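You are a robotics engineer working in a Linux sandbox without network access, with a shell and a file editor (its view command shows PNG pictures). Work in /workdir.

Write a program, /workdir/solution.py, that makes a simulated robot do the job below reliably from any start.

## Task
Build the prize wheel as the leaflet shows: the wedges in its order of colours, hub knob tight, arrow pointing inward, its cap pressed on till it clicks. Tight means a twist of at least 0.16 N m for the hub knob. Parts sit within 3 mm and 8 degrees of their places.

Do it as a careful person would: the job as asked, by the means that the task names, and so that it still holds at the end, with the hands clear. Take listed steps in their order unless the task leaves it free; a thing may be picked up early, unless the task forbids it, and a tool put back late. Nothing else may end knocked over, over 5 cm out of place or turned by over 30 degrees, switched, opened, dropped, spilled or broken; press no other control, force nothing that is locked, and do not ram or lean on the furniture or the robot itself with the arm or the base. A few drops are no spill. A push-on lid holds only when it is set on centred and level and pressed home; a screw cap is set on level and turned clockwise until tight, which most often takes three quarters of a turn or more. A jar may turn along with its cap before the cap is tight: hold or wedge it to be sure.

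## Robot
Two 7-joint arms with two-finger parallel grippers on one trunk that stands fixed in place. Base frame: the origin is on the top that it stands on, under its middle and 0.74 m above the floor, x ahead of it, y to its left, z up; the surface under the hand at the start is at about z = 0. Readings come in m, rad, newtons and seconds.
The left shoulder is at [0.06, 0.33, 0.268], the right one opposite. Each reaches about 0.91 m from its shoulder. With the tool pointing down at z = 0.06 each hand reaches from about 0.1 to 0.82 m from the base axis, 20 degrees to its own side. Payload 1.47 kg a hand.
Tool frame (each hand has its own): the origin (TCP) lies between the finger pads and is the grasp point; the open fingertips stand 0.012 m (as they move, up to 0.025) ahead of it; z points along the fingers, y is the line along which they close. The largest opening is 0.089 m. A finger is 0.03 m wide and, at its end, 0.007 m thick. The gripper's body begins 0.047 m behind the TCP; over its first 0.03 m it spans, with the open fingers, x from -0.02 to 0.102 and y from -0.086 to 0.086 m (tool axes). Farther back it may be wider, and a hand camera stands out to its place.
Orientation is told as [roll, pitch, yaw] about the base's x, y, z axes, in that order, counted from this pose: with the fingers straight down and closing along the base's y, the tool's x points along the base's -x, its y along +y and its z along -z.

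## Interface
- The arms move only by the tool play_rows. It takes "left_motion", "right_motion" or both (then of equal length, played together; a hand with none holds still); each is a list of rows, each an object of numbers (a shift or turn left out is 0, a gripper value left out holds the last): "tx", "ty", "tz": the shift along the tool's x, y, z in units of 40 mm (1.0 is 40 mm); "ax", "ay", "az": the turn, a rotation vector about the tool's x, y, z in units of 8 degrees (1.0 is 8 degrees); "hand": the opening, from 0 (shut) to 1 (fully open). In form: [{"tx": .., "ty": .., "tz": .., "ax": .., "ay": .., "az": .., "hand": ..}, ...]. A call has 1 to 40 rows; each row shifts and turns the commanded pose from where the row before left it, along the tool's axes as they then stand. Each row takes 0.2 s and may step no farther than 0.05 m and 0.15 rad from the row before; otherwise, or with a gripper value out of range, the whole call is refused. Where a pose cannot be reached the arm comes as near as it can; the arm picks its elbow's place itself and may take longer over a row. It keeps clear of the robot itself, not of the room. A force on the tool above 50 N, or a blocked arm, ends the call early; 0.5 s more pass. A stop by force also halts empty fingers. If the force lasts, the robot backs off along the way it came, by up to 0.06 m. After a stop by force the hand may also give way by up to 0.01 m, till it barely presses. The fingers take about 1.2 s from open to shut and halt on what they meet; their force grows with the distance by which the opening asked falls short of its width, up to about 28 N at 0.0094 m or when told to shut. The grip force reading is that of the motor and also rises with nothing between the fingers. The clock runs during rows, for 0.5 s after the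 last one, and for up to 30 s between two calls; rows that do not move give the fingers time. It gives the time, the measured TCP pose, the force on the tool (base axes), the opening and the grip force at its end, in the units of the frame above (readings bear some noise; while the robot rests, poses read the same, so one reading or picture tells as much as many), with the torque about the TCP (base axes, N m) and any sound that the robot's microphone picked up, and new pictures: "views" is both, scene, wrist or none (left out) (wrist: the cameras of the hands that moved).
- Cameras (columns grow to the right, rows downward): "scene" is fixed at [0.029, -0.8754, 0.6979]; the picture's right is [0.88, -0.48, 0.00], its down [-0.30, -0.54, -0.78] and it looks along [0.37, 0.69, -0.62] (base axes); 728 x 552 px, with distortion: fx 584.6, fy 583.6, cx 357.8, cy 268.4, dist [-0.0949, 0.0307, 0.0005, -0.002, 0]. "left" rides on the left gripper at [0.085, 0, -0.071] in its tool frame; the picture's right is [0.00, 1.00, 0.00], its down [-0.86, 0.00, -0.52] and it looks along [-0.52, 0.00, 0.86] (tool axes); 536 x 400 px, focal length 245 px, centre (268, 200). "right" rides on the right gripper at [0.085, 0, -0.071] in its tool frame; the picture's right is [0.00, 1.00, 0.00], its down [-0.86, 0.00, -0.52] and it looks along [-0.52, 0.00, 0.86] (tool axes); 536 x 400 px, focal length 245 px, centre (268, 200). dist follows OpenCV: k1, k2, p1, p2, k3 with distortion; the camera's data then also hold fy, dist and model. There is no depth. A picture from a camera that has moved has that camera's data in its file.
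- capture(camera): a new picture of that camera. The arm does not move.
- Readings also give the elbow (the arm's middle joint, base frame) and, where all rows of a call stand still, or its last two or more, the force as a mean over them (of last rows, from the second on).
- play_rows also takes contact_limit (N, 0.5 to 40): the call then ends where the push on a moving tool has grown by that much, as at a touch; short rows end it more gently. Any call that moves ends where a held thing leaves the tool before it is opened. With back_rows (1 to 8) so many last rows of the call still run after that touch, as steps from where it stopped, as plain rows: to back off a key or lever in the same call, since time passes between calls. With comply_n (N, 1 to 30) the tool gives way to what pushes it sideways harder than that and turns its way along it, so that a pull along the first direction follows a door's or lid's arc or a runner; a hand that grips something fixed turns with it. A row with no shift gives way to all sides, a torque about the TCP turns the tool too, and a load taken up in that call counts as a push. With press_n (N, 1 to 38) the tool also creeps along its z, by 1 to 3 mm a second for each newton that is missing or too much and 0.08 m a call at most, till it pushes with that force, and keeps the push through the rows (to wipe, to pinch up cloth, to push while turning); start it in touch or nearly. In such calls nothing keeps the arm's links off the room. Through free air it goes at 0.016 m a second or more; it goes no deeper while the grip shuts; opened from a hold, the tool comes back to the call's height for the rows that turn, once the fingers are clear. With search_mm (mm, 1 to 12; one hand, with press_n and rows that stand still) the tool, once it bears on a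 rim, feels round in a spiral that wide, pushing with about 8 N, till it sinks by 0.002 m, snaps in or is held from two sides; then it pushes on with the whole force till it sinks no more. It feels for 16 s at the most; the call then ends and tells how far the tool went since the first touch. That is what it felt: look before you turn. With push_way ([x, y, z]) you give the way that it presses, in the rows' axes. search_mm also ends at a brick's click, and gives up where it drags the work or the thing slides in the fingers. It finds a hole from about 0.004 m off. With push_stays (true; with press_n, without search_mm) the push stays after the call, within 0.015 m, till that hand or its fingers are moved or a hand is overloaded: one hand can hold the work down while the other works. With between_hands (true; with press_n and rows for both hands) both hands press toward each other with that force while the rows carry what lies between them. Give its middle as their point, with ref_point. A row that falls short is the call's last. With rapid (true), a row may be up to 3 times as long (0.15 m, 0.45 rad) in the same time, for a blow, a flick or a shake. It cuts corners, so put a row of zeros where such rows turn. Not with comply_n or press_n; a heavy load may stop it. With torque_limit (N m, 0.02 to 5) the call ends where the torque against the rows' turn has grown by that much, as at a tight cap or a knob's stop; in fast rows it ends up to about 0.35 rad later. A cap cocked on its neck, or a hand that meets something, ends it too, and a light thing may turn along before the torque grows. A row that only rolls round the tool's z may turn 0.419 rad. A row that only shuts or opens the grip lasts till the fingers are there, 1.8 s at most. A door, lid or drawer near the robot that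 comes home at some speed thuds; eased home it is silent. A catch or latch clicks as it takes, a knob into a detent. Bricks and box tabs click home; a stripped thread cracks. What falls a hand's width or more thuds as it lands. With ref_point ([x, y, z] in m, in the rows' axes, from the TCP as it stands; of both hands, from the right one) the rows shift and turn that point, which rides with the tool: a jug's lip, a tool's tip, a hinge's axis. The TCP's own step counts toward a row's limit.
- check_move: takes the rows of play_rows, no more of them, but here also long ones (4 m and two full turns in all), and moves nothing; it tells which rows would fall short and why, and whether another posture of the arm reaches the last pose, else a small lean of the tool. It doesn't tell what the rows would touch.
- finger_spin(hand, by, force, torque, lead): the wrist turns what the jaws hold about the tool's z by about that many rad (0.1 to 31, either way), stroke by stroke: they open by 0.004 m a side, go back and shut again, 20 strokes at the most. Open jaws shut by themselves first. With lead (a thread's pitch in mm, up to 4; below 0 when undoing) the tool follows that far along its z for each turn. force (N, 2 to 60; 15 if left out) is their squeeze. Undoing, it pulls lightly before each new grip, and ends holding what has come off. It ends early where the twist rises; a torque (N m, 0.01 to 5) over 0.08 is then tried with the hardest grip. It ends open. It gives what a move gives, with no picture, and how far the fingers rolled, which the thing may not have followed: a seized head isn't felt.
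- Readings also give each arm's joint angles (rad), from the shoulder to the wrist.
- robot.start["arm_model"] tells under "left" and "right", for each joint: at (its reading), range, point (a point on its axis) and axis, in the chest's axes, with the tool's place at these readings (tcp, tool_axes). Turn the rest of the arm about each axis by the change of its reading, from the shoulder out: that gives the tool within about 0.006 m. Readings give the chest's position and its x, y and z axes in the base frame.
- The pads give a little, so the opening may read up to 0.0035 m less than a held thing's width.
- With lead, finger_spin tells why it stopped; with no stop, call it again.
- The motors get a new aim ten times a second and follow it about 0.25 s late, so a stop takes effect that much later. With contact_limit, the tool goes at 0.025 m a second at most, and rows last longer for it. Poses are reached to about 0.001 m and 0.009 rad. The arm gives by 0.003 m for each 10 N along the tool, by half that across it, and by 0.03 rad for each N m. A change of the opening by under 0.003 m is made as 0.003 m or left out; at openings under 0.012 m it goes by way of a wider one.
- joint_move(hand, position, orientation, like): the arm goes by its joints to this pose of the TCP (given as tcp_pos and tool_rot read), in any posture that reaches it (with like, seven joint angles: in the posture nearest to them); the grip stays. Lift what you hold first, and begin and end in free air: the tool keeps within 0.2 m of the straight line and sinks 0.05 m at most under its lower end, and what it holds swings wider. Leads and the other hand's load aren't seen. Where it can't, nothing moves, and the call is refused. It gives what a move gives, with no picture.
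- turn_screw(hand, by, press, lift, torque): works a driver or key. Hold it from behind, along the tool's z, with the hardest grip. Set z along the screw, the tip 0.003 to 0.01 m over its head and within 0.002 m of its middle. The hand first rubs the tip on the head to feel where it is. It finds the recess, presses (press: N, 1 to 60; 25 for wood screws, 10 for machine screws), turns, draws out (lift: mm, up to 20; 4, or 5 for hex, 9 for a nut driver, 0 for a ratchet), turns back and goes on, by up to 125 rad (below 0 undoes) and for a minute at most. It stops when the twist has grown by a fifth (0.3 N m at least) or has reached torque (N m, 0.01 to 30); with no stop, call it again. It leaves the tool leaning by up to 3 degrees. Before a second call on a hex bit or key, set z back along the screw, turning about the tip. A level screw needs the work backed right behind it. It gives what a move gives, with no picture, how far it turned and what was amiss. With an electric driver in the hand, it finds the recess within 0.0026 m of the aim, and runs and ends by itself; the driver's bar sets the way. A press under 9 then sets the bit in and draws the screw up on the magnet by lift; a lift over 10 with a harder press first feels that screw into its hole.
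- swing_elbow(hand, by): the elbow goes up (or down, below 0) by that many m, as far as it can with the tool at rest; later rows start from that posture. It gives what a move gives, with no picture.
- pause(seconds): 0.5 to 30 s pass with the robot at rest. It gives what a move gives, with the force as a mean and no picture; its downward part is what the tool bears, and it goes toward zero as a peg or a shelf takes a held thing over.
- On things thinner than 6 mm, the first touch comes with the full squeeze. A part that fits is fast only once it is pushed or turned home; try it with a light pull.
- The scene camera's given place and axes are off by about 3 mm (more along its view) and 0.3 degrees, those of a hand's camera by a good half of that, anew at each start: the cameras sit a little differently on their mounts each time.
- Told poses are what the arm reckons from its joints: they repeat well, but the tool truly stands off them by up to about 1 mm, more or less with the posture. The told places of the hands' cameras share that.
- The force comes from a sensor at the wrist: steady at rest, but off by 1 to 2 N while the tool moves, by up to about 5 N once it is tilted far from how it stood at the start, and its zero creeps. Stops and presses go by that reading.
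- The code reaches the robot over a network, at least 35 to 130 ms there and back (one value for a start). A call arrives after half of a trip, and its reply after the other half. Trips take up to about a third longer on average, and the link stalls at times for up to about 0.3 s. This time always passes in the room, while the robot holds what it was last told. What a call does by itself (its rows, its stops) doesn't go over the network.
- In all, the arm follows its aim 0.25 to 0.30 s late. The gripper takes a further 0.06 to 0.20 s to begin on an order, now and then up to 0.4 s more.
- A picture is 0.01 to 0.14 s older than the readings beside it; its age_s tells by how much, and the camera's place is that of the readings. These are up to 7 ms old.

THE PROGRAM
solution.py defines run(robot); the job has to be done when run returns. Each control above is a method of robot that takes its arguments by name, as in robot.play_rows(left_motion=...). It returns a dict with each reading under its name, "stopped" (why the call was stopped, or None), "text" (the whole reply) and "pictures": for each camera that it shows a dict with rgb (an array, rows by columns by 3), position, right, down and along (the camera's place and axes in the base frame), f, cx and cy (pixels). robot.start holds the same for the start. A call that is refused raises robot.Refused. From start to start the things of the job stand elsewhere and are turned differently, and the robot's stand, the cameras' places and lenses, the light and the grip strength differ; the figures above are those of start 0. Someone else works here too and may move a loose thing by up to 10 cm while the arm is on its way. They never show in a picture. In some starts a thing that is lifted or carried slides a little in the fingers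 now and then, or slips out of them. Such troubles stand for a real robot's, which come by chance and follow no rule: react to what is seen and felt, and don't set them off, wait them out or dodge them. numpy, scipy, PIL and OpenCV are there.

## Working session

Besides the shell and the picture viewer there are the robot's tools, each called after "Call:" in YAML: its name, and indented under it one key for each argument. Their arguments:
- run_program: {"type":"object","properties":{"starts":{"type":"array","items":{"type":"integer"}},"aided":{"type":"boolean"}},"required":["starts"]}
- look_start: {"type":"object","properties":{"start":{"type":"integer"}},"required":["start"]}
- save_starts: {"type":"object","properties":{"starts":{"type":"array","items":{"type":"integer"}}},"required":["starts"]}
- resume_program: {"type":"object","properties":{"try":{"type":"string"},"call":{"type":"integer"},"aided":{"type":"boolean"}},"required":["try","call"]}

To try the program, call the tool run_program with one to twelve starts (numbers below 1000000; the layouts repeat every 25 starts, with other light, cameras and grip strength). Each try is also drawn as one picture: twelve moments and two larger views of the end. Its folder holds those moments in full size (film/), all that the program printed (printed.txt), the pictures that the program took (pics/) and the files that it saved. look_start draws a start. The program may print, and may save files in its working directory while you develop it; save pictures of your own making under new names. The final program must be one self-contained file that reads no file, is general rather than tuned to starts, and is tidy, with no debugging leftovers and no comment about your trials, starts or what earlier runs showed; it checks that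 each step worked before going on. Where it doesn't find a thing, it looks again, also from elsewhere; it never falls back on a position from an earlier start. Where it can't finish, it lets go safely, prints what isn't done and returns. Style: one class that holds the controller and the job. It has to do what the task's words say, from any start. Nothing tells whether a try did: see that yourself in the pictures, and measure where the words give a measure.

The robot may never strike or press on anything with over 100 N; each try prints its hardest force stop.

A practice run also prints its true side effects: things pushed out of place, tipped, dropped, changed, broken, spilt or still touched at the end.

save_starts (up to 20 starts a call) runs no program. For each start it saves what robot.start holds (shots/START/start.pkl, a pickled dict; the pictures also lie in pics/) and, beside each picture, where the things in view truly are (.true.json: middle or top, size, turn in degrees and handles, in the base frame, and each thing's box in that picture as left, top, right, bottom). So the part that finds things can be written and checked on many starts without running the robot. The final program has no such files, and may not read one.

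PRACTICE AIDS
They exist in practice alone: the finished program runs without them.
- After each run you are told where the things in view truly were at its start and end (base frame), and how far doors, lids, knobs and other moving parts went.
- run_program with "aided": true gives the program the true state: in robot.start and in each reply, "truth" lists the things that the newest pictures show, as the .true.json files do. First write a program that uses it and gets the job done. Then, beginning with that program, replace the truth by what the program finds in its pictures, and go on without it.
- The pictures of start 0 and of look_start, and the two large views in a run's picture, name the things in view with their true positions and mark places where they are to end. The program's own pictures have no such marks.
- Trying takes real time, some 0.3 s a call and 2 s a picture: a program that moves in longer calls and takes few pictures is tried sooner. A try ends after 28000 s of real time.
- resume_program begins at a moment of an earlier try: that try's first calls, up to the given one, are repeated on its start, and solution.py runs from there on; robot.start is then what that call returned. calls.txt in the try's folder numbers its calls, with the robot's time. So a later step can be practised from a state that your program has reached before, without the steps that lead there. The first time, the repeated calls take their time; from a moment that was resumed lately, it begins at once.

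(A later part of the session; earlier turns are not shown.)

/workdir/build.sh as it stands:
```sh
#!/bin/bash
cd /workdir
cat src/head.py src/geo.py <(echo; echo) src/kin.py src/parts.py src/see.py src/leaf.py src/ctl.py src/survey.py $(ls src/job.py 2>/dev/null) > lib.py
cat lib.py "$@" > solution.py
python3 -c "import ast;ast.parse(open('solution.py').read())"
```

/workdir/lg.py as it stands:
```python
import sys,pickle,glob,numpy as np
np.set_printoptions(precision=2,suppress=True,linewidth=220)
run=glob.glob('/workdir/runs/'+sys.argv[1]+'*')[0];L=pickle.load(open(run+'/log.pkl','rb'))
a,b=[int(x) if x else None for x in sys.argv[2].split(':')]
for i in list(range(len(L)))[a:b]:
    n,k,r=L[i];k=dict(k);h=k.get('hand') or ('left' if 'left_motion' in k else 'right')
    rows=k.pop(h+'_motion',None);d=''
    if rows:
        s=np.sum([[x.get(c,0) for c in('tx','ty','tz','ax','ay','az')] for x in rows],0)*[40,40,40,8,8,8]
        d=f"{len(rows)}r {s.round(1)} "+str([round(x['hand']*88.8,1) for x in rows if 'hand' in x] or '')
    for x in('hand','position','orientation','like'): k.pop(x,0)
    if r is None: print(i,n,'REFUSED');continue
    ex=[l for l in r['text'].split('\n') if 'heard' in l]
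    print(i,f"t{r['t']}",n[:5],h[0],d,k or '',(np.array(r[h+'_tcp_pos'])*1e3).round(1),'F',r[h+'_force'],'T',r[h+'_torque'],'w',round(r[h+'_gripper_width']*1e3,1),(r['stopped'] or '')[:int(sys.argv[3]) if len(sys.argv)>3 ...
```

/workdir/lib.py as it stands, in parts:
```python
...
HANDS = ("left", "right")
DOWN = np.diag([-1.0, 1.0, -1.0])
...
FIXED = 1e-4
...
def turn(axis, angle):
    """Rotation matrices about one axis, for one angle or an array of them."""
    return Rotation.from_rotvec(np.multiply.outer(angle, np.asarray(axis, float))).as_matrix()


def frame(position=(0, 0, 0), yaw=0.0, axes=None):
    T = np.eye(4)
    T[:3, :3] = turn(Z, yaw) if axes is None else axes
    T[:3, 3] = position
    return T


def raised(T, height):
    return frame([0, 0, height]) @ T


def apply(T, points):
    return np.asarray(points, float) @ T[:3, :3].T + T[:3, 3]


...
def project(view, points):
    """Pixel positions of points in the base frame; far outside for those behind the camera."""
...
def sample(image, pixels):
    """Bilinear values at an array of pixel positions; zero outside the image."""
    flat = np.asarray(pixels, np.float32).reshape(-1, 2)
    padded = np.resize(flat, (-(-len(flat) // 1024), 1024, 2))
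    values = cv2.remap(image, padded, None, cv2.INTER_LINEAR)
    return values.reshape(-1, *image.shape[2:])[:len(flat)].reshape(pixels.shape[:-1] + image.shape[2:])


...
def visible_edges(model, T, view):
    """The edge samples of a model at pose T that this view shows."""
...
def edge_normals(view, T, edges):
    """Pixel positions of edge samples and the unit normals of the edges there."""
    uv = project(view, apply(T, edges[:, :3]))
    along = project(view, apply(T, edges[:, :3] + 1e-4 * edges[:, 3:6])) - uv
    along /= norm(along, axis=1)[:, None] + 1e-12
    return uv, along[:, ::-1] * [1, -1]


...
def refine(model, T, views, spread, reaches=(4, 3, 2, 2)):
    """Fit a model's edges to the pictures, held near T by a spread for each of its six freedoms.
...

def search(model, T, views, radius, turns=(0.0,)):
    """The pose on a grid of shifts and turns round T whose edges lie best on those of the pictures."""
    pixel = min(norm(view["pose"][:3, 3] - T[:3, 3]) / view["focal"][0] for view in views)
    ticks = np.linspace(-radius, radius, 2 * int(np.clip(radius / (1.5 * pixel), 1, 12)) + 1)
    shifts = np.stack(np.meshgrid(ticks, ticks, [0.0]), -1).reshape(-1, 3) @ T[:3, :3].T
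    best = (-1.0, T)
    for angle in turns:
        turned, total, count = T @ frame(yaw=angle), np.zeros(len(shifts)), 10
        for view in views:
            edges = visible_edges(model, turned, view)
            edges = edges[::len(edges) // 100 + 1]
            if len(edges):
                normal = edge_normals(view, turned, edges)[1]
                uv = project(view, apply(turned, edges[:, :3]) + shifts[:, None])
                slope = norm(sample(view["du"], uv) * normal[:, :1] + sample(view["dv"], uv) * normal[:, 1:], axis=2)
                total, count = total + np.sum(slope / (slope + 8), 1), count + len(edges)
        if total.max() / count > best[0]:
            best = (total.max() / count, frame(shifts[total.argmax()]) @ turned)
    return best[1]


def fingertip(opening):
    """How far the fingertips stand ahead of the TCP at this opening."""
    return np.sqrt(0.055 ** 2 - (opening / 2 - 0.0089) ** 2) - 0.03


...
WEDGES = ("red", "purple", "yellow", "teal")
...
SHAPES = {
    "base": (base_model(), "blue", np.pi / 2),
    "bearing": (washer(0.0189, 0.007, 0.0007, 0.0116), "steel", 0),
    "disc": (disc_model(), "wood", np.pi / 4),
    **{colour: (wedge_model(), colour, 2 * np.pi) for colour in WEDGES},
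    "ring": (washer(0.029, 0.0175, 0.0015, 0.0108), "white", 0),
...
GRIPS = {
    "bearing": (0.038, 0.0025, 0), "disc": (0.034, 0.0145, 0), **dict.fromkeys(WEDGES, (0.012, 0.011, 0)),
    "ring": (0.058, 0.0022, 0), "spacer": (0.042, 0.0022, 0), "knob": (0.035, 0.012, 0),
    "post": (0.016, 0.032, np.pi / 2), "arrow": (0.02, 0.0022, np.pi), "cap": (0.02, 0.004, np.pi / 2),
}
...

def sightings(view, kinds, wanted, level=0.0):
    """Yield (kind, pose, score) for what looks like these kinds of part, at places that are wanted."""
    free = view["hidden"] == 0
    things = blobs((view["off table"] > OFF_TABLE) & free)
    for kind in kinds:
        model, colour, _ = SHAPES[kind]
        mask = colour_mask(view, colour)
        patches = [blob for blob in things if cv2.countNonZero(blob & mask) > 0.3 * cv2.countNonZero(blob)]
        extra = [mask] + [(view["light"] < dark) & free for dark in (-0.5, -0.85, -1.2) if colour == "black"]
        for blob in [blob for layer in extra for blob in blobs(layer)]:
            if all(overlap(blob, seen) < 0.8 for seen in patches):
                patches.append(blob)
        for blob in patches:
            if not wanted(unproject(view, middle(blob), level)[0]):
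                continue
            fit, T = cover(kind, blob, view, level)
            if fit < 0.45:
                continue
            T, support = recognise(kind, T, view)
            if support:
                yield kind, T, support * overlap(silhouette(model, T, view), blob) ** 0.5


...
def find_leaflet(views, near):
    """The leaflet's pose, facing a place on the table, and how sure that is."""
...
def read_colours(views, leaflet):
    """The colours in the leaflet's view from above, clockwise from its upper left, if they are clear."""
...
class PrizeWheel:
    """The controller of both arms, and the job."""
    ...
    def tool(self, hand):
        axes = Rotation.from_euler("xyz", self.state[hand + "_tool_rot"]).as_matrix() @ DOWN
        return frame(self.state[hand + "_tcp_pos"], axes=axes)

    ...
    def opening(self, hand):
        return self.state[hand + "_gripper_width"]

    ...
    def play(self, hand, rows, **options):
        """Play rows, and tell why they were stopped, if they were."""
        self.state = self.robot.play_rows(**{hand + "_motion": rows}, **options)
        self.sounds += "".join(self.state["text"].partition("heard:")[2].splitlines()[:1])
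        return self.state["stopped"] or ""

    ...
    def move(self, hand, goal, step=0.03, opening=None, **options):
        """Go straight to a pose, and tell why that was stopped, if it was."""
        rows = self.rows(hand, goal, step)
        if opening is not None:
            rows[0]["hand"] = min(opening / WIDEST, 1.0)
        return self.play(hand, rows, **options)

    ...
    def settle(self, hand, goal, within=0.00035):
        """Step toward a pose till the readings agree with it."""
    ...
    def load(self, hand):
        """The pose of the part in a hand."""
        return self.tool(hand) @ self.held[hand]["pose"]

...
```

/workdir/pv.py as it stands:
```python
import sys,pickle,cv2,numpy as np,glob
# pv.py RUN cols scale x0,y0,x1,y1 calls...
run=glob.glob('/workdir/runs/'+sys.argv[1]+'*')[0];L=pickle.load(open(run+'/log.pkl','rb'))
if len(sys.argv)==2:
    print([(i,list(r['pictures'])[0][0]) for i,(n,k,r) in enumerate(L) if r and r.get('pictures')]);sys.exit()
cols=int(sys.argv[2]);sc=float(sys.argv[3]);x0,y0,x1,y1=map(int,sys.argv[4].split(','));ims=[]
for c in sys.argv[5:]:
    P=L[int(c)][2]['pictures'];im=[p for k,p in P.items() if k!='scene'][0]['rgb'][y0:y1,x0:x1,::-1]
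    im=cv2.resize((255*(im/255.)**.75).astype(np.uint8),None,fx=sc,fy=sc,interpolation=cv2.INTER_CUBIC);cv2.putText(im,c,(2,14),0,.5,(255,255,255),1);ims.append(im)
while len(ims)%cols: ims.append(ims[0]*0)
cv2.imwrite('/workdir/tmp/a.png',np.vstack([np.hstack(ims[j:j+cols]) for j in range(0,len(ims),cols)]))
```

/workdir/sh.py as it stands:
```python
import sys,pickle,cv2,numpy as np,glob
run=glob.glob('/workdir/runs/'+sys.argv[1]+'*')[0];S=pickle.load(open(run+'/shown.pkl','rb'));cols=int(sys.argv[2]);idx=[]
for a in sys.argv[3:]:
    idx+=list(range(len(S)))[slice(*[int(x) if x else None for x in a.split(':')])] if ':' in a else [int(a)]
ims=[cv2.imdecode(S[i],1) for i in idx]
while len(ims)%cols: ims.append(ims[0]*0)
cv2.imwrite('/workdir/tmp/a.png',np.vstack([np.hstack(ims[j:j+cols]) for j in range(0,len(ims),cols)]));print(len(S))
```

```bash
cd /workdir && python3 lg.py 012_start3 26:36 60; python3 lg.py 015_start32 30: 60; python3 lg.py 015_start30 26:45 60; ls runs/015_start29/film runs/015_start29/pics
```

```text
26 t43.8 play_ r 24r [ 0.8  0.2 70.4 -0.  -0.  -0. ]  {'contact_limit': 10, 'views': 'wrist'} [379.3  85.9  93.2] F [1.7, 2.4, -4.1] T [0.01, -0.04, 0.01] w 36.7 stopped in row 9 (right hand): the force on the tool changed
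27 t45.4 play_ r 1r [0 0 0 0 0 0] [50.0]  [379.3  85.9  93.1] F [0.0, 0.1, -0.1] T [-0.01, -0.02, 0.0] w 49.9 
28 t46.6 play_ r 3r [ -0.2  -0.1 -20.   -0.   -0.   -0. ]   [379.1  85.5 114.9] F [0.1, -0.1, -0.1] T [0.01, 0.01, -0.01] w 49.9 
29 t48.0 play_ r 1r [0 0 0 0 0 0] [20.0]  [379.   85.4 114.9] F [0.0, -0.2, 0.0] T [0.03, -0.01, -0.01] w 19.9 
30 t49.0 play_ r 2r [ 0.7 -0.   5.9  0.   0.5 -0. ]  {'contact_limit': 5} [379.4  85.4 109.4] F [0.0, -0.1, 0.1] T [0.02, -0.01, 0.0] w 19.9 
31 t51.8 play_ r 7r [ 0.4 -0.2 30.   0.2 -0.  -0. ]  {'contact_limit': 39.9, 'views': 'wrist'} [380.6  88.4  94.2] F [-6.5, -7.2, 25.9] T [-0.29, 0.24, 0.0] w 16.3 
32 t53.8 play_ r 7r [-2.1  2.1 30.   0.  -0.5  0.2]  {'contact_limit': 14.100000000000001, 'views': 'wrist'} [381.1  88.2  65.1] F [-4.2, -3.4, 25.9] T [-0.18, 0.2, 0.04] w 16.1 
33 t55.4 play_ r 7r [-2.4  1.9 30.  -0.4 -0.3 -0.1]  {'contact_limit': 14.100000000000001, 'views': 'wrist'} [381.3  87.7  56.8] F [-0.4, -1.2, 2.0] T [-0.01, 0.01, 0.0] w 16.1 stopped in row 5 (right hand): the force on the tool changed
34 t57.3 play_ r 6r [  0.3  -0.6 -85.2   0.    0.    0. ] [50.0]  [380.6  87.9 142.1] F [0.2, 0.0, -0.3] T [0.02, 0.03, 0.0] w 49.9 
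35 t58.9 play_ r 1r [0 0 0 0 0 0] [88.8]  [380.5  88.  141.9] F [0.1, 0.1, -0.5] T [-0.01, 0.02, 0.01] w 88.8 
30 t61.3 play_ l 35r [13.8 -0.3 68.  -0.  -0.   0. ]  {'contact_limit': 5} [405.   74.2  98.9] F [1.7, -1.0, -2.6] T [-0.07, -0.05, 0.0] w 36.8 stopped in row 11 (left hand): the force on the tool changed
31 t62.9 play_ l 27r [10.7 -0.4 52.9 -0.   0.  -0. ]  {'contact_limit': 11} [405.   74.1  98.2] F [0.6, 0.4, 0.1] T [-0.06, -0.03, 0.01] w 36.8 stopped in row 5 (left hand): the force on the tool changed 
32 t64.1 play_ l 1r [0 0 0 0 0 0] [50.0]  [404.5  74.9  98.3] F [-0.3, 0.1, 0.0] T [-0.02, -0.05, -0.01] w 50.0 
33 t65.1 play_ l 2r [ -3.9   0.1 -19.1   0.   -0.    0. ]   [404.1  74.9 117.7] F [0.0, 0.0, 0.5] T [0.0, -0.02, -0.01] w 50.0 
34 t66.5 play_ l 1r [0 0 0 0 0 0] [20.0]  [404.2  74.9 117.8] F [0.2, 0.1, 0.4] T [-0.02, 0.02, -0.01] w 20.0 
35 t67.5 play_ l 2r [-5.1  0.2  5.2  0.  -0.   0. ]  {'contact_limit': 5} [398.3  74.7 113.4] F [0.0, 0.0, 0.1] T [0.0, 0.0, 0.0] w 20.0 
36 t69.9 play_ l 8r [ 5.8 -0.5 29.4  0.  -0.   0. ]  {'contact_limit': 39.9} [401.7  73.8 103.8] F [-0.7, -0.1, 1.7] T [-0.05, -0.04, -0.02] w 20.0 stopped in row 8 (left hand): the force on the tool changed 
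37 t72.9 play_ l 7r [ -8.1   0.4 -44.3  -0.   -0.    0. ] [88.8] {'views': 'wrist'} [402.2  74.4 148.7] F [0.0, 0.1, 0.0] T [-0.02, 0.0, 0.0] w 88.8 
26 t52.0 play_ r 1r [-2.3 -0.2  8.9  0.1 -0.   0.1]   [405.3  78.1 120.9] F [-0.3, 0.3, -0.4] T [-0.03, -0.05, 0.01] w 37.0 
27 t53.1 play_ r 3r [0.6 0.2 8.4 0.  0.1 0.1]  {'contact_limit': 5, 'views': 'wrist'} [405.1  77.2 111.5] F [-0.2, 0.2, -0.3] T [-0.04, -0.03, 0.01] w 37.0 
28 t54.0 play_ r 1r [-0.2 -0.3 -0.   0.1 -0.  -0.3]   [405.2  77.3 111.7] F [-0.3, 0.1, -0.6] T [-0.02, -0.04, 0.0] w 37.0 
29 t54.8 play_ r 1r [-0.2 -0.2  0.2 -0.5 -0.   0.2]   [405.3  77.3 111.3] F [-0.3, 0.3, -0.4] T [-0.05, -0.04, 0.01] w 37.0 
30 t57.1 play_ r 35r [ 0.  -0.1 68.5 -0.  -0.   0. ]  {'contact_limit': 5} [406.2  77.  101. ] F [-0.4, -0.6, 0.4] T [-0.04, -0.01, 0.0] w 37.0 stopped in row 8 (right hand): the force on the tool changed
31 t58.2 play_ r 3r [  0.    0.  -11.8  -0.   -0.    0. ]  {'views': 'wrist'} [405.   77.7 112.6] F [0.0, 0.5, -0.6] T [-0.08, 0.0, 0.0] w 37.0 
32 t59.1 play_ r 1r [ 0.4 -0.2 -0.   0.2 -0.  -0.3]   [405.7  76.9 112.6] F [-0.2, 0.5, -0.7] T [-0.08, -0.02, 0.0] w 37.0 
33 t59.9 play_ r 1r [-0.7 -0.2  0.   0.   0.1  0.2]   [405.9  78.6 112.3] F [-0.1, 0.4, -0.7] T [-0.07, -0.02, 0.0] w 37.0 
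34 t60.7 play_ r 1r [ 0.5  1.  -0.3  0.   0.1 -0.3]   [404.9  77.9 113.3] F [-0.1, 0.5, -0.6] T [-0.08, -0.02, 0.0] w 37.0 
35 t61.5 play_ r 1r [ 0.6 -0.2  0.7  0.   0.   0.2]   [405.8  76.8 112.8] F [0.0, 0.5, -0.7] T [-0.09, 0.01, 0.0] w 37.0 
36 t63.8 play_ r 35r [ 0.1  0.  69.9  0.  -0.   0. ]  {'contact_limit': 5} [406.3  76.5 100.3] F [0.0, -0.3, 0.0] T [-0.11, -0.03, 0.0] w 37.0 stopped in row 9 (right hand): the force on the tool changed
37 t64.5 play_ r 1r [ 0.  0. -3.  0. -0.  0.]  {'views': 'none'} [405.5  77.5 103.5] F [0.0, 0.6, -0.5] T [-0.09, 0.01, 0.0] w 37.0 
38 t65.3 play_ r 1r [0.7 0.  0.  0.  0.  0.2]   [406.   76.3 103.3] F [-0.2, 0.4, -0.6] T [-0.06, -0.01, -0.01] w 37.0 
39 t66.1 play_ r 1r [-0.5 -0.3 -0.2  0.  -0.4 -0.3]   [406.7  76.9 104.4] F [-0.3, 0.7, -0.4] T [-0.1, -0.05, 0.0] w 37.0 
40 t66.9 play_ r 1r [-0.5  0.6  0.9  0.   0.1  0.2]   [405.2  77.2 103.1] F [0.0, 0.2, -0.2] T [-0.05, -0.03, 0.0] w 37.0 
41 t67.7 play_ r 1r [ 0.7 -0.4 -0.4  0.   0.1 -0.3]   [405.7  76.2 102.7] F [-0.3, 0.4, -0.8] T [-0.06, -0.04, 0.01] w 37.0 
42 t69.0 play_ r 30r [-0.   0.5 59.8  0.  -0.  -0. ]  {'contact_limit': 5} [406.1  76.4 101.8] F [-0.2, 0.6, -0.6] T [-0.06, -0.1, 0.02] w 37.0 stopped in row 4 (right hand): the force on the tool changed
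43 t69.7 play_ r 1r [-0. -0. -3.  0. -0. -0.]  {'views': 'none'} [406.3  76.5 105.1] F [-0.1, 0.2, -0.4] T [-0.03, -0.02, 0.01] w 37.0 
44 t70.5 play_ r 1r [-2.1  0.  -0.  -0.5 -0.   0.2]   [405.1  78.1 105.1] F [0.1, -0.1, -0.1] T [-0.08, -0.05, 0.0] w 37.0 
runs/015_start29/film:
00_0s.png
01_9s.png
02_18s.png
03_18s.png
04_24s.png
05_30s.png
06_36s.png
07_42s.png
08_47s.png
09_47s.png
10_54s.png
11_54s.png

runs/015_start29/pics:
000_left.json
000_left.png
000_right.json
000_right.png
000_scene.json
000_scene.png
002_right.json
002_right.png
005_left.json
005_left.png
007_right.json
007_right.png
010_left.json
010_left.png
013_left.json
013_left.png
015_left.json
015_left.png
020_left.json
020_left.png
022_left.json
022_left.png
037_left.json
037_left.png
```

```bash
cd /workdir && python3 sh.py 015_start30 3 0:9 && cp tmp/a.png tmp/b.png && python3 - <<'E'
import pickle,cv2,numpy as np
ims=[]
for s in (27,29,32):
    S=pickle.load(open(f'/workdir/runs/015_start{s}/shown.pkl','rb'))
    ims.append(np.hstack([cv2.imdecode(S[i],1) for i in (0,1,3,5)]))
cv2.imwrite('/workdir/tmp/a.png',np.vstack(ims))
E
```

```text
7
```

View /workdir/tmp/a.png

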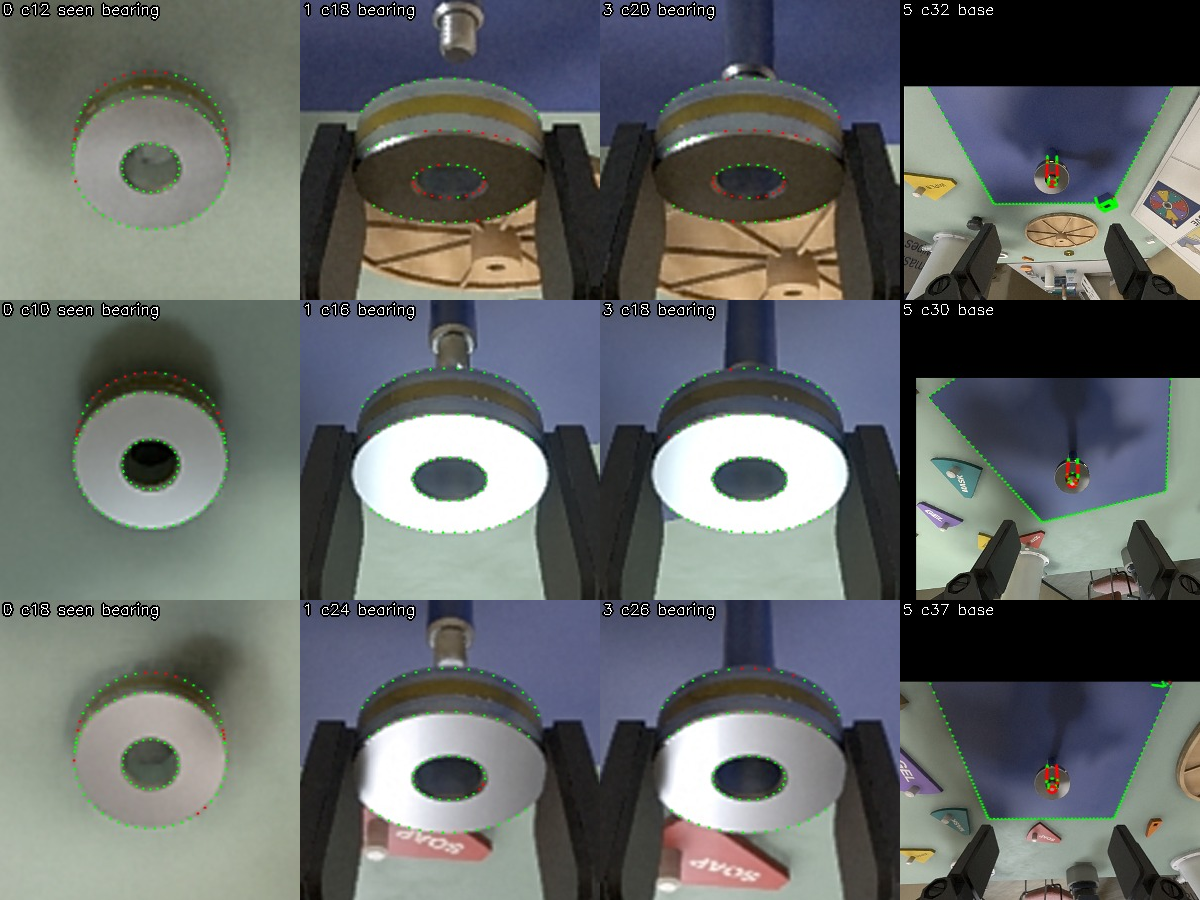

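View /workdir/tmp/b.png

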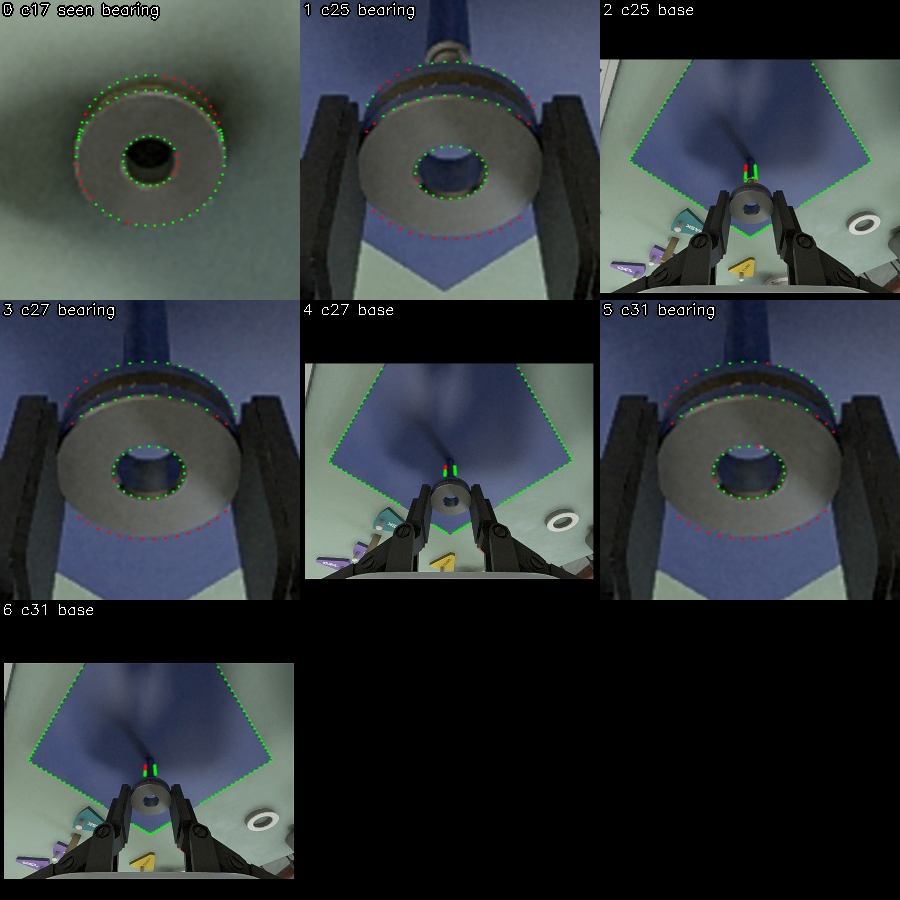

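```bash
cd /workdir && cat > dev_x1.py <<'E'
def run(robot):
    np.set_printoptions(precision=2,suppress=True,linewidth=200)
    w=PrizeWheel.__new__(PrizeWheel);w.robot=robot;w.state=robot.start;w.sounds=''
    hand=min(HANDS,key=lambda h:w.opening(h))
    T=w.tool(hand);a=T[:3,:3]
    c={29:(.3627,.0742),32:(.4065,.0738)}[29 if T[0,3]<.38 else 32]
    low=T[:3,3]+a@[0,0,0]
    yaw=np.arctan2(-T[0,1],T[1,1])
    home=frame([*c,.032+fingertip(.02)],yaw)@frame(axes=DOWN)
    w.move(hand,raised(home,.06),.004);w.settle(hand,raised(home,.056))
    def rep(t): print(t,((w.tool(hand)-home)[:3,3]*1e3).round(1),w.state[hand+'_force'],w.state[hand+'_torque'],w.opening(hand),(w.state['stopped'] or '')[:30])
    rep('start')
    for i in range(16):
        w.play(hand,[{'tz':.075},{}]);rep(i)
        if w.state[hand+'_force'][2]>42 or w.state['stopped']: break
    w.look if 0 else w.play(hand,[{}],views='wrist')
E
./build.sh dev_x1.py
```

```text
(no output)
```

Call:
resume_program:
  try: "015_start29"
  call: 27

```text
start 29: the program ran to its end; ended at 70 s after 22 calls; force stops 0; side effects: pw bearing is still touched; picture: runs/016_start29/film.png
truly, at the start (base frame, m): wheel base middle [0.363, 0.075, 0.042], turned -87.0 degrees; thrust bearing middle [0.148, 0.061, 0.006], turned 73.0 degrees; wheel disc middle [0.384, -0.208, 0.015], turned -77.0 degrees; teal wedge middle [0.372, 0.274, 0.013], turned -34.0 degrees; yellow wedge middle [0.296, 0.583, 0.013], turned -71.0 degrees; purple wedge middle [0.401, 0.535, 0.013], turned -91.0 degrees; red wedge middle [0.165, 0.253, 0.013], turned 117.0 degrees; teal wedge middle [0.557, 0.557, 0.013], turned -135.0 degrees; yellow wedge middle [0.183, 0.392, 0.013], turned -66.0 degrees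; purple wedge middle [0.317, 0.407, 0.013], turned 179.0 degrees; red wedge middle [0.601, 0.414, 0.013], turned 97.0 degrees; keeper ring middle [0.164, -0.155, 0.006], turned 175.0 degrees; brass spacer middle [0.275, -0.395, 0.005], turned 88.0 degrees; pointer post middle [0.493, 0.228, 0.037], turned -92.0 degrees; pointer arrow middle [0.422, -0.457, 0.005], turned -68.0 degrees; hub knob middle [0.174, -0.258, 0.014], turned 71.0 degrees
truly, at the end (base frame, m): wheel base middle [0.363, 0.075, 0.042], turned -87.0 degrees; thrust bearing middle [0.363, 0.074, 0.044], turned 76.0 degrees; wheel disc middle [0.384, -0.208, 0.015], turned -77.0 degrees; teal wedge middle [0.372, 0.274, 0.013], turned -34.0 degrees; yellow wedge middle [0.296, 0.583, 0.013], turned -71.0 degrees; purple wedge middle [0.401, 0.535, 0.013], turned -91.0 degrees; red wedge middle [0.165, 0.253, 0.013], turned 117.0 degrees; teal wedge middle [0.557, 0.557, 0.013], turned -135.0 degrees; yellow wedge middle [0.183, 0.392, 0.013], turned -66.0 degrees; purple wedge middle [0.317, 0.407, 0.013], turned 179.0 degrees; red wedge middle [0.601, 0.414, 0.013], turned 97.0 degrees; keeper ring middle [0.164, -0.155, 0.006], turned 175.0 degrees; brass spacer middle [0.275, -0.395, 0.005], turned 88.0 degrees; pointer post middle [0.493, 0.228, 0.037], turned -92.0 degrees; pointer arrow middle [0.422, -0.457, 0.005], turned -68.0 degrees; hub knob middle [0.174, -0.258, 0.014], turned 71.0 degrees
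start [-0.2 -0.3 55.2] [-0.4, 0.2, -0.3] [-0.05, -0.07, 0.0] 0.0201 
0 [ 0.  -0.7 52.1] [0.1, 0.2, -0.4] [-0.02, 0.01, 0.0] 0.0201 
1 [-0.4 -0.3 50. ] [-0.3, 0.2, 0.0] [-0.03, -0.06, 0.0] 0.0201 
2 [-0.3 -0.6 47. ] [-0.6, 0.3, 0.6] [-0.01, -0.04, 0.0] 0.0201 
3 [-0.2 -0.7 46.9] [-2.3, 2.0, 6.9] [0.06, 0.1, 0.0] 0.0201 
4 [-0.1 -0.7 46.8] [-5.2, 2.8, 13.1] [0.06, 0.14, 0.0] 0.0201 
5 [ 0.6 -1.2 45.4] [-5.7, 3.6, 17.2] [0.15, 0.1, 0.0] 0.0204 
6 [ 0.6 -1.3 44.7] [-7.9, 5.2, 22.9] [0.2, 0.17, 0.0] 0.0207 
7 [ 0.6 -1.5 42.1] [-7.7, 5.8, 22.3] [0.15, 0.19, 0.0] 0.0207 
8 [ 1.6 -2.  37.8] [-5.1, 2.6, 19.0] [0.17, 0.16, 0.01] 0.0204 
9 [ 1.4 -2.5 36.6] [-6.4, 2.9, 21.7] [0.17, 0.21, 0.0] 0.0204 
10 [ 1.1 -3.2 33.1] [-6.6, 2.8, 22.2] [0.11, 0.24, 0.02] 0.0204 
11 [ 1.2 -3.3 30.7] [-6.7, 1.6, 22.0] [0.19, 0.15, 0.02] 0.0204 
12 [ 1.  -3.2 27.3] [-7.0, 1.9, 21.7] [0.15, 0.13, 0.02] 0.0204 
13 [ 1.2 -3.2 24. ] [-6.6, 1.6, 21.1] [0.15, 0.16, 0.01] 0.0204 
14 [ 1.3 -3.1 21.4] [-6.5, 1.6, 21.8] [0.14, 0.16, 0.01] 0.0204 
15 [ 1.2 -2.8 18. ] [-6.4, 1.7, 21.2] [0.12, 0.16, 0.01] 0.0204
```

```bash
cd /workdir && python3 lg.py 015_start30 15:26 40; python3 lg.py 015_start30 98: 40; head -c 700 shots/0/pics/*left*.true.json; python3 pv.py 015_start30
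```

```text
15 t33.2 play_ l 1r [0 0 0 0 0 0]  {'views': 'wrist'} [616.8  38.4 300.1] F [-0.1, 0.0, 0.1] T [0.0, -0.02, -0.01] w 88.8 
16 t36.0 joint r   [171.2 -86.1 121.9] F [-0.1, 0.5, 0.0] T [-0.08, 0.0, 0.01] w 88.8 
17 t36.8 play_ r 1r [0 0 0 0 0 0]  {'views': 'wrist'} [171.2 -86.2 121.8] F [-0.2, 0.5, 0.3] T [-0.07, -0.02, 0.01] w 88.8 
18 t38.2 play_ r 4r [ 0.  -0.  76.1 -0.   0.1 -0. ] [62.0]  [171.2 -85.8  45.7] F [-0.1, 0.4, 0.4] T [-0.06, -0.01, 0.0] w 62.0 
19 t39.6 play_ r 4r [-0.2  0.4 19.1 -0.   0.1 -0.1]  {'contact_limit': 5, 'views': 'wrist'} [171.3 -85.9  26.5] F [-0.3, 0.2, 0.2] T [-0.01, -0.06, 0.0] w 62.0 
20 t41.3 play_ r 1r [0 0 0 0 0 0] [0.0]  [171.  -86.5  26.7] F [-0.2, 0.1, 0.2] T [-0.03, -0.04, 0.01] w 37.0 
21 t43.6 play_ r 5r [ -0.1  -0.  -95.1  -0.    0.    0. ]   [171.2 -85.4 121.3] F [0.1, 0.1, -0.6] T [-0.02, 0.02, -0.01] w 37.0 
22 t46.1 joint l   [589.6 622.8 315.8] F [-0.4, 0.0, 0.1] T [0.02, -0.06, 0.0] w 88.8 
23 t48.4 joint l   [100.  908.2 330. ] F [0.1, -0.1, 0.0] T [0.03, 0.02, 0.0] w 88.8 
24 t50.3 joint r   [406.7  75.6 128.9] F [-0.2, 0.4, -0.4] T [-0.06, -0.03, 0.0] w 37.0 
25 t51.1 play_ r 1r [0 0 0 0 0 0]  {'views': 'wrist'} [406.8  75.6 129.4] F [0.2, 0.2, -0.6] T [-0.04, 0.04, 0.0] w 37.0 
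98 t121.2 play_ r 32r [-0.1 -0.3 63.3  0.  -0.   0. ]  {'contact_limit': 5} [405.2  78.4 102. ] F [0.4, -0.2, 0.2] T [-0.11, -0.02, 0.01] w 37.0 stopped in row 5 (right hand): the force
99 t121.9 play_ r 1r [ 0.  0. -3. -0.  0.  0.]  {'views': 'none'} [404.7  78.7 105.1] F [0.1, 0.5, -0.6] T [-0.07, 0.02, 0.01] w 37.0 
100 t123.1 play_ r 3r [  0.    0.  -24.6  -0.    0.    0. ]   [405.3  78.7 130.6] F [-0.3, 0.9, -0.4] T [-0.14, -0.04, 0.0] w 37.0 
{"time_s": 0.0, "things": [{"name": "wheel base", "centre": [0.414, -0.045, 0.042], "size": [0.24, 0.24, 0.083], "yaw": -78.0, "tilt": 0, "foot_top_z": [0.0, 0.083], "box": [0, 0, 214, 207]}, {"name": "thrust bearing", "centre": [0.422, -0.3, 0.006], "size": [0.038, 0.038, 0.012], "yaw": 61.0, "tilt": 0, "foot_top_z": [0.0, 0.012]}, {"name": "wheel disc", "centre": [0.59, -0.381, 0.015], "size": [0.216, 0.216, 0.03], "yaw": 79.0, "tilt": 0, "foot_top_z": [0.0, 0.03], "box": [0, 197, 20, 258]}, {"name": "teal wedge", "centre": [0.378, 0.171, 0.013], "size": [0.081, 0.073, 0.026], "yaw": -76.0, "tilt": 0, "foot_top_z": [0.0, 0.026], "box": [225, 62, 288, 119]}, {"name": "yellow wedge", "centre[(0, 's'), (2, 'r'), (4, 'l'), (6, 'r'), (8, 'r'), (11, 'l'), (13, 'r'), (15, 'l'), (17, 'r'), (19, 'r'), (25, 'r'), (27, 'r'), (31, 'r')]
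```

```bash
cd /workdir && python3 - <<'E'
p='src/geo.py';s=open(p).read()
i=s.index('def search(')
s=s[:i]+'''def best_match(model, poses, shifts, views):
    """Of these poses, each with all of these shifts, the one whose edges lie best on those of the pictures."""
    best = (-1.0, poses[0])
    for T in poses:
        total, count = np.zeros(len(shifts)), 10
        for view in views:
            edges = visible_edges(model, T, view)
            edges = edges[::len(edges) // 100 + 1]
            if len(edges):
                normal = edge_normals(view, T, edges)[1]
                uv = project(view, apply(T, edges[:, :3]) + shifts[:, None])
                slope = norm(sample(view["du"], uv) * normal[:, :1] + sample(view["dv"], uv) * normal[:, 1:], axis=2)
                total, count = total + np.sum(slope / (slope + 8), 1), count + len(edges)
        if total.max() / count > best[0]:
            best = (total.max() / count, frame(shifts[total.argmax()]) @ T)
    return best[1]


def search(model, T, views, radius, turns=(0.0,)):
    """The best match on a level grid of shifts and turns round T."""
    pixel = min(norm(view["pose"][:3, 3] - T[:3, 3]) / view["focal"][0] for view in views)
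    ticks = np.linspace(-radius, radius, 2 * int(np.clip(radius / (1.5 * pixel), 1, 12)) + 1)
    shifts = np.stack(np.meshgrid(ticks, ticks, [0.0]), -1).reshape(-1, 3) @ T[:3, :3].T
    return best_match(model, [T @ frame(yaw=angle) for angle in turns], shifts, views)


'''
open(p,'w').write(s)
p='src/see.py';s=open(p).read()
s=s.replace('''def sightings(view''','''def held_pose(kind, before, view):
    """Where a view shows a part that was at a pose in the fingers, and may since have slid down or tipped."""
    model, _, period = SHAPES[kind]
    spin, pinch = 0.03 if period else FIXED, [0, 0, GRIPS[kind][1] + 0.004]
    T, support = refine(model, before, [view], [0.002, 0.002, 0.0003, 0.003, 0.003, spin], (5, 3, 2, 2))
    pivot, (across, closing) = frame(apply(before, pinch)), view["tool"][:3, :2].T
    poses = [pivot @ frame(axes=turn(closing, tilt)) @ inv(pivot) @ before @ frame(yaw=yaw)
             for tilt in np.linspace(-0.48, 0.48, 17) for yaw in np.linspace(-0.2, 0.2, 9 if kind in WEDGES else 0).tolist() or [0]]
    shifts = np.array([x * across - z * Z for x in np.linspace(-0.003, 0.003, 7) for z in np.linspace(-0.004, 0.012, 33)])
    free, more = refine(model, best_match(model, poses, shifts, [view]), [view], [0.003] * 3 + [0.05, 0.05, spin], (3, 2, 2))
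    ray, moved = apply(free, pinch) - view["pose"][:3, 3], apply(free, pinch) - pivot[:3, 3]
    ray /= norm(ray)
    moved_across, tipped = norm(np.cross(moved, ray)), np.arccos(min(free[:3, 2] @ before[:3, 2], 1))
    dev_note(support, more, moved_across, tipped, moved @ ray)  #D
    if more < support - 0.05 or (moved_across < 0.0012 and (tipped < 0.07 or more < support + 0.1)):
        return T, support
    # One picture tells little about the distance, so that is chosen to keep the slide nearly vertical.
    return frame(-ray * (moved[:2] @ ray[:2]) / (ray[:2] @ ray[:2] + 0.1)) @ free, more


def sightings(view''')
open(p,'w').write(s)
E
./build.sh dev_job.py; cat > t15.py <<'E'
import lib,sys,time
from rl import *
lib.dev_note=lambda *a:NOTE.append(a)
def vec(T): return (np.r_[T[:3,3],Rotation.from_matrix(T[:3,:3]).as_rotvec()]*1e3).round(1)
cases=[]
for run in sys.argv[1:]:
    w,L,V=load(run)
    kinds=['bearing','disc']+list(read_colours([V['left'],V['right']],find_leaflet([V['left'],V['right']],np.array([.4,.03,0]))[0]) or WEDGES*2)+['ring','spacer','knob','post','arrow','cap']
    G=[i for i,(n,k,r) in enumerate(L) if n=='play_rows' and any(k.get(h+'_motion')==[{'hand':0.0}] for h in HANDS)]
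    for g,kind in zip(G,kinds):
        c=[i for i in V if isinstance(i,int) and i<g][-2:];a,b=V[c[0]],V[c[1]]
        s=[(sc,T) for _,T,sc in sightings(a,[kind],lambda p:norm(p[:2]-b['tool'][:2,3])<.1) if norm(T[:2,3]-b['tool'][:2,3])<.03]
        if not s: print(run,kind,'none');continue
        T=max(s,key=lambda x:x[0])[1];T=refine(SHAPES[kind][0],T,[a,b],[.003,.003,.0003,FIXED,FIXED,.05 if SHAPES[kind][2] else FIXED],(6,4,3,2))[0]
        w.state=L[g][2];h=b['hand'];P=inv(w.tool(h))@T;P[1,3]=0
        for i in [i for i in V if isinstance(i,int) and i>g and V[i]['hand']==h][:2]:
            if V[i]['opening']<GRIPS[kind][0]+.003: cases.append((run,i,kind,P,V[i]))
pickle.dump(cases,open('tmp/held.pkl','wb'));print(len(cases))
E
python3 t15.py 012_start3 012_start0 015_start27 015_start29 015_start30 015_start32
cat > t16.py <<'E'
import lib,sys,time,pickle
from lib import *
np.set_printoptions(precision=2,suppress=True,linewidth=200)
NOTE=[];lib.dev_note=lambda *a:NOTE.append(a)
def vec(T): return (np.r_[T[:3,3],Rotation.from_matrix(T[:3,:3]).as_rotvec()]*1e3).round(1)
rng=np.random.default_rng(0)
for run,i,kind,P,v in pickle.load(open('tmp/held.pkl','rb'))[::int(sys.argv[1])]:
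    B=v['tool']@P;t=time.process_time();T,s=held_pose(kind,B,v);t=time.process_time()-t;n=NOTE[-1]
    pv=frame(apply(B,[0,0,GRIPS[kind][1]+.004]));B2=raised(pv,.005)@frame(axes=turn(v['tool'][:3,1],rng.choice([0,.15,-.15])))@inv(pv)@B
    T2,s2=held_pose(kind,B2,v)
    d=lambda A,B:np.r_[(A-B)[:3,3]@v['tool'][:3,:3],Rotation.from_matrix(A[:3,:3]@B[:3,:3].T).as_rotvec()@v['tool'][:3,:3]]*1e3
    print(run[4:],i,kind[:5],np.array(n)*[1,1,1e3,1,1e3],d(T,B).round(1),'|',d(T2,T).round(1),round(t,1))
E
python3 t16.py 1
```

```text
015_start30 bearing none
50
start3 18 beari [ 0.75  0.75  0.09  0.01 -0.06] [ 0.2 -0.  -0.1 -0.1 -0.6  0. ] | [ -0.3   0.    0.2  -2.9 -15.1  -0. ] 0.1
start3 20 beari [ 0.74  0.74  0.07  0.01 -0.08] [ 0.2 -0.  -0.1 -0.1 -0.7  0. ] | [ -0.3   0.    0.2  -1.9 -15.4  -0. ] 0.1
start3 45 disc [ 0.73  0.81  0.19  0.   -0.41] [-0.1 -0.1 -0.1  0.7 -2.4  0.4] | [-0.1  0.   0.3 -0.5  1.7 -0.5] 0.1
start3 47 disc [ 0.74  0.81  0.18  0.   -0.42] [-0.1 -0.1 -0.1  0.6 -2.3  0.4] | [ 0.1 -0.1 -0.1  1.6 -0.5  1. ] 0.1
start3 73 red [0.88 0.88 0.09 0.   0.29] [-0.1 -0.1  0.  -0.1  0.1 -2.9] | [ 0.1  0.  -0.1 -2.4  0.3 -0.2] 0.5
start3 75 red [ 0.96  0.95  0.15  0.   -0.07] [ 0.1  0.  -0.  -0.  -0.2  6. ] | [-0.2  0.   0.2  0.1 -4.4  0.1] 0.5
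start3 92 purpl [ 0.66  0.74  0.31  0.01 -1.75] [ 0.3  0.  -0.2 -0.6 -0.6 -2. ] | [ -0.4   0.3  -0.3 -14.4  -2.2   4.7] 0.5
start3 94 purpl [ 0.66  0.67  0.34  0.01 -1.7 ] [ 0.4  0.1 -0.2 -0.3 -1.  -2.1] | [ -0.4   0.4  -0.2 -11.9  -3.1   2.7] 0.4
start3 114 yello [ 0.83  0.82  0.13  0.01 -0.32] [-0.1  0.1  0.  -0.1 -0.1 -1.2] | [  0.    0.   -0.2 -14.1  -5.9  -6.9] 0.4
start3 116 yello [0.93 0.93 0.2  0.   0.12] [-0.1  0.1 -0.   0.1 -0.1 -1.8] | [ 0.1 -0.  -0.   6.4  1.9  3. ] 0.5
start3 136 teal [0.72 0.72 0.29 0.   0.47] [-0.1 -0.1  0.1 -0.8  0.5 -1.4] | [ 0.1 -0.1 -0.1 -0.7  2.9 -0.4] 0.4
start3 138 teal [ 0.91  0.93  0.32  0.   -0.48] [ 0.2  0.2 -0.1  0.5  0.  -3.9] | [-0.1  0.1  0.1  0.5  1.   0.2] 0.4
start3 159 red [ 0.85  0.85  0.05  0.   -0.36] [ 0.1 -0.  -0.  -0.   0.  -5.2] | [ 0.  -0.1 -0.1  1.2  7.8  1.9] 0.4
start3 161 red [0.8  0.74 6.56 0.37 8.3 ] [ 0.3 -0.1 -0.2 -0.8 -0.9 -4.8] | [ -0.6  -0.4   2.4  10.4 -63.7  -9.2] 0.4
start3 181 purpl [ 0.75  0.76  0.35  0.02 -0.97] [-0.   0.2 -0.   0.4  0.3  1.2] | [  0.3   0.2  -1.1 -24.2  23.9 -12.1] 0.5
start3 183 purpl [ 0.94  0.94  0.14  0.   -0.03] [-0.1  0.1 -0.   0.7 -0.6  4. ] | [-0.   0.  -0.1 -2.1 -2.4 -0.7] 0.5
start3 205 yello [0.88 0.89 0.09 0.01 0.19] [-0.1 -0.  -0.   0.   0.1 -1.1] | [ 0.1 -0.  -0.1  1.8 -1.5  0.6] 0.5
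start3 207 yello [0.81 0.84 0.29 0.02 0.14] [-0.1 -0.1 -0.1 -0.1  0.3 -2.4] | [ 0.2 -0.  -0.2 -7.3 11.6 -3.8] 0.5
start3 227 teal [0.85 0.87 0.17 0.   0.57] [-0.2 -0.1  0.   0.   0.2 -6.1] | [ 0.2  0.  -0.2  2.1  2.3 -0.1] 0.5
start3 229 teal [0.9  0.9  5.08 0.05 8.2 ] [  0.4  -0.2   8.1 -15.6  42.4  -6.2] | [ -0.3   0.2  -1.    9.5 -31.8   0.2] 0.5
start3 247 ring [0.91 0.92 0.02 0.01 0.54] [ 0.   0.  -0.  -0.1 -0.7  0. ] | [-0.1 -0.   0.1 -2.4 -9.8  0.4] 0.1
start3 249 ring [0.94 0.97 0.03 0.01 0.23] [ 0.   0.  -0.  -0.3 -0.5  0. ] | [-0.1 -0.   0.1 -2.8 -7.3  0.6] 0.1
start0 20 beari [ 0.76  0.76  0.04  0.01 -0.41] [ 0.2  0.  -0.1 -0.  -0.5 -0. ] | [ -0.3  -0.    0.1  -5.4 -12.5  -0.1] 0.1
start0 22 beari [ 0.78  0.78  0.02  0.   -0.57] [ 0.2  0.1 -0.1 -0.  -0.5 -0. ] | [-0.1 -0.   0.1 -1.8 -4.4 -0. ] 0.1
start0 49 disc [ 0.85  0.83  0.24  0.   -0.68] [ 0.4 -0.2 -0.4 -0.8  0.5  0. ] | [-0.3 -0.   0.3  0.2  0.3  0.1] 0.1
start0 51 disc [ 0.84  0.82  0.22  0.   -0.67] [ 0.4 -0.2 -0.4 -0.8  0.8 -0. ] | [-0.3  0.   0.3 -0.1  0.8 -0.3] 0.1
start0 80 red [0.92 0.95 0.29 0.01 0.05] [ 0.3 -0.   0.1 -0.4 -0.2 31.5] | [  -2.2   -0.2   -0.4    9.1 -150.7    7.4] 0.6
start0 82 red [ 0.9   0.86  0.41  0.04 -1.71] [ 0.2 -0.1  0.1 -0.5 -0.1 29.4] | [ -0.5   0.1   0.2  -8.8 -36.4  11.1] 0.5
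start0 99 purpl [ 0.95  0.95  0.12  0.   -0.24] [ 0.2  0.1 -0.1 -0.1  0.1  1.8] | [ 0.1  0.   0.2 -6.  17.  -4.5] 0.5
start0 101 purpl [0.92 0.93 0.19 0.04 0.16] [ 0.3  0.1 -0.2 -0.3  0.2  1.3] | [  0.2   0.1   0.3 -28.   35.2 -11.9] 0.5
start0 123 yello [0.83 0.83 0.09 0.   0.15] [-0.1  0.1 -0.   1.6 -0.2  5.5] | [ 0.1  0.  -0.1 -3.   0.6 -1.4] 0.4
start0 125 yello [ 0.94  0.94  0.36  0.01 -0.53] [-0.  -0.1 -0.1  1.5 -0.9  6. ] | [-0.2 -0.2 -0.2  7.2 -7.2  3.7] 0.4
start0 147 teal [0.95 0.95 0.08 0.03 0.49] [-0.2  0.   0.  -0.5  0.3 -3.7] | [ 0.5 -0.  -0.1 -3.7 24.9  5.3] 0.4
start0 149 teal [0.87 0.93 0.15 0.03 0.32] [-0.1  0.  -0.1 -0.4  0.4 -3.3] | [ 0.6 -0.  -0.1  4.2 37.7  9.9] 0.5
start0 168 red [0.9  0.95 0.64 0.04 0.09] [ 0.8  0.  -0.  -0.4  0.3 -1.6] | [-0.  -0.1  0.8 -3.9 44.  10.6] 0.5
start0 170 red [ 0.92  0.91  0.52  0.02 -0.36] [ 0.8  0.1 -0.  -0.   0.2 -4.5] | [-0.3 -0.   0.6 10.  27.4  8.3] 0.5
start0 191 purpl [0.88 0.89 0.09 0.02 0.28] [ 0.1 -0.   0.   0.1  0.   2.2] | [ 0.2 -0.   0.  10.  22.6  6.3] 0.5
start0 193 purpl [0.87 0.91 0.14 0.04 0.22] [ 0.2  0.  -0.1  0.1  0.1  1.8] | [ 0.2 -0.   0.1 10.3 33.3  9.1] 0.4
start0 214 yello [ 0.67  0.72  0.2   0.01 -0.88] [ 0.1 -0.  -0.2  0.7 -0.   1.3] | [ 0.  -0.2 -0.2  6.4  8.1 -1.8] 0.5
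start0 216 yello [ 0.72  0.75  0.04  0.02 -0.77] [-0.6  0.  -0.  -0.5 -0.2 -3.4] | [  0.4  -0.1   0.    5.6 -23.   -2.2] 0.5
start0 234 teal [ 0.97  0.97  0.14  0.   -0.26] [ 0.2  0.1 -0.   0.  -0.  -5.1] | [-0.2  0.   0.2  0.3  1.4  0.4] 0.5
start0 236 teal [ 0.91  0.99  0.2   0.03 -0.26] [  0.1  -0.3  -0.2   0.2   0.7 -13.4] | [ 0.3  0.2 -0.  15.7 27.4 12.6] 0.5
start0 258 ring [0.88 0.89 0.08 0.   0.24] [-0.1 -0.1  0.   0.1 -0.3 -0. ] | [ 0.  -0.  -0.   1.  -2.6 -0.2] 0.1
start0 260 ring [0.91 0.93 0.02 0.   0.54] [-0.1 -0.   0.1 -0.1 -0.3  0. ] | [ 0.   0.  -0.  -0.9 -4.1  0.2] 0.1
start27 18 beari [ 0.68  0.77  0.12  0.01 -2.61] [ 0.4 -0.2 -0.3 -0.1 -0.6  0. ] | [-0.1  0.1 -0.  -1.4 15.3  0.5] 0.1
start27 20 beari [ 0.57  0.76  0.21  0.02 -2.86] [-0.3  0.1  0.   0.3 -0.  -0.1] | [ 0.7 -0.  -0.6  6.2 33.3 -2.4] 0.1
start29 16 beari [ 0.79  1.    0.14  0.02 -2.63] [-0.4  0.1  0.  -0.1 -0.1  0. ] | [ 0.8 -0.  -0.5 -5.1 24.6  1.2] 0.1
start29 18 beari [ 0.8   0.97  0.15  0.02 -2.43] [-0.4  0.1  0.  -0.1 -0.1  0. ] | [ 0.7 -0.  -0.5 -5.4 22.7  1.2] 0.1
start32 24 beari [ 0.97  1.    0.16  0.02 -1.71] [-0.2 -0.1 -0.   0.   0.2 -0. ] | [ 0.6  0.1 -0.5 -3.3 32.3  0.6] 0.1
start32 26 beari [ 0.92  0.99  0.17  0.02 -1.9 ] [-0.3 -0.1 -0.   0.1  0.3 -0. ] | [ 0.6  0.1 -0.5  1.9 22.5 -0.5] 0.1
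```

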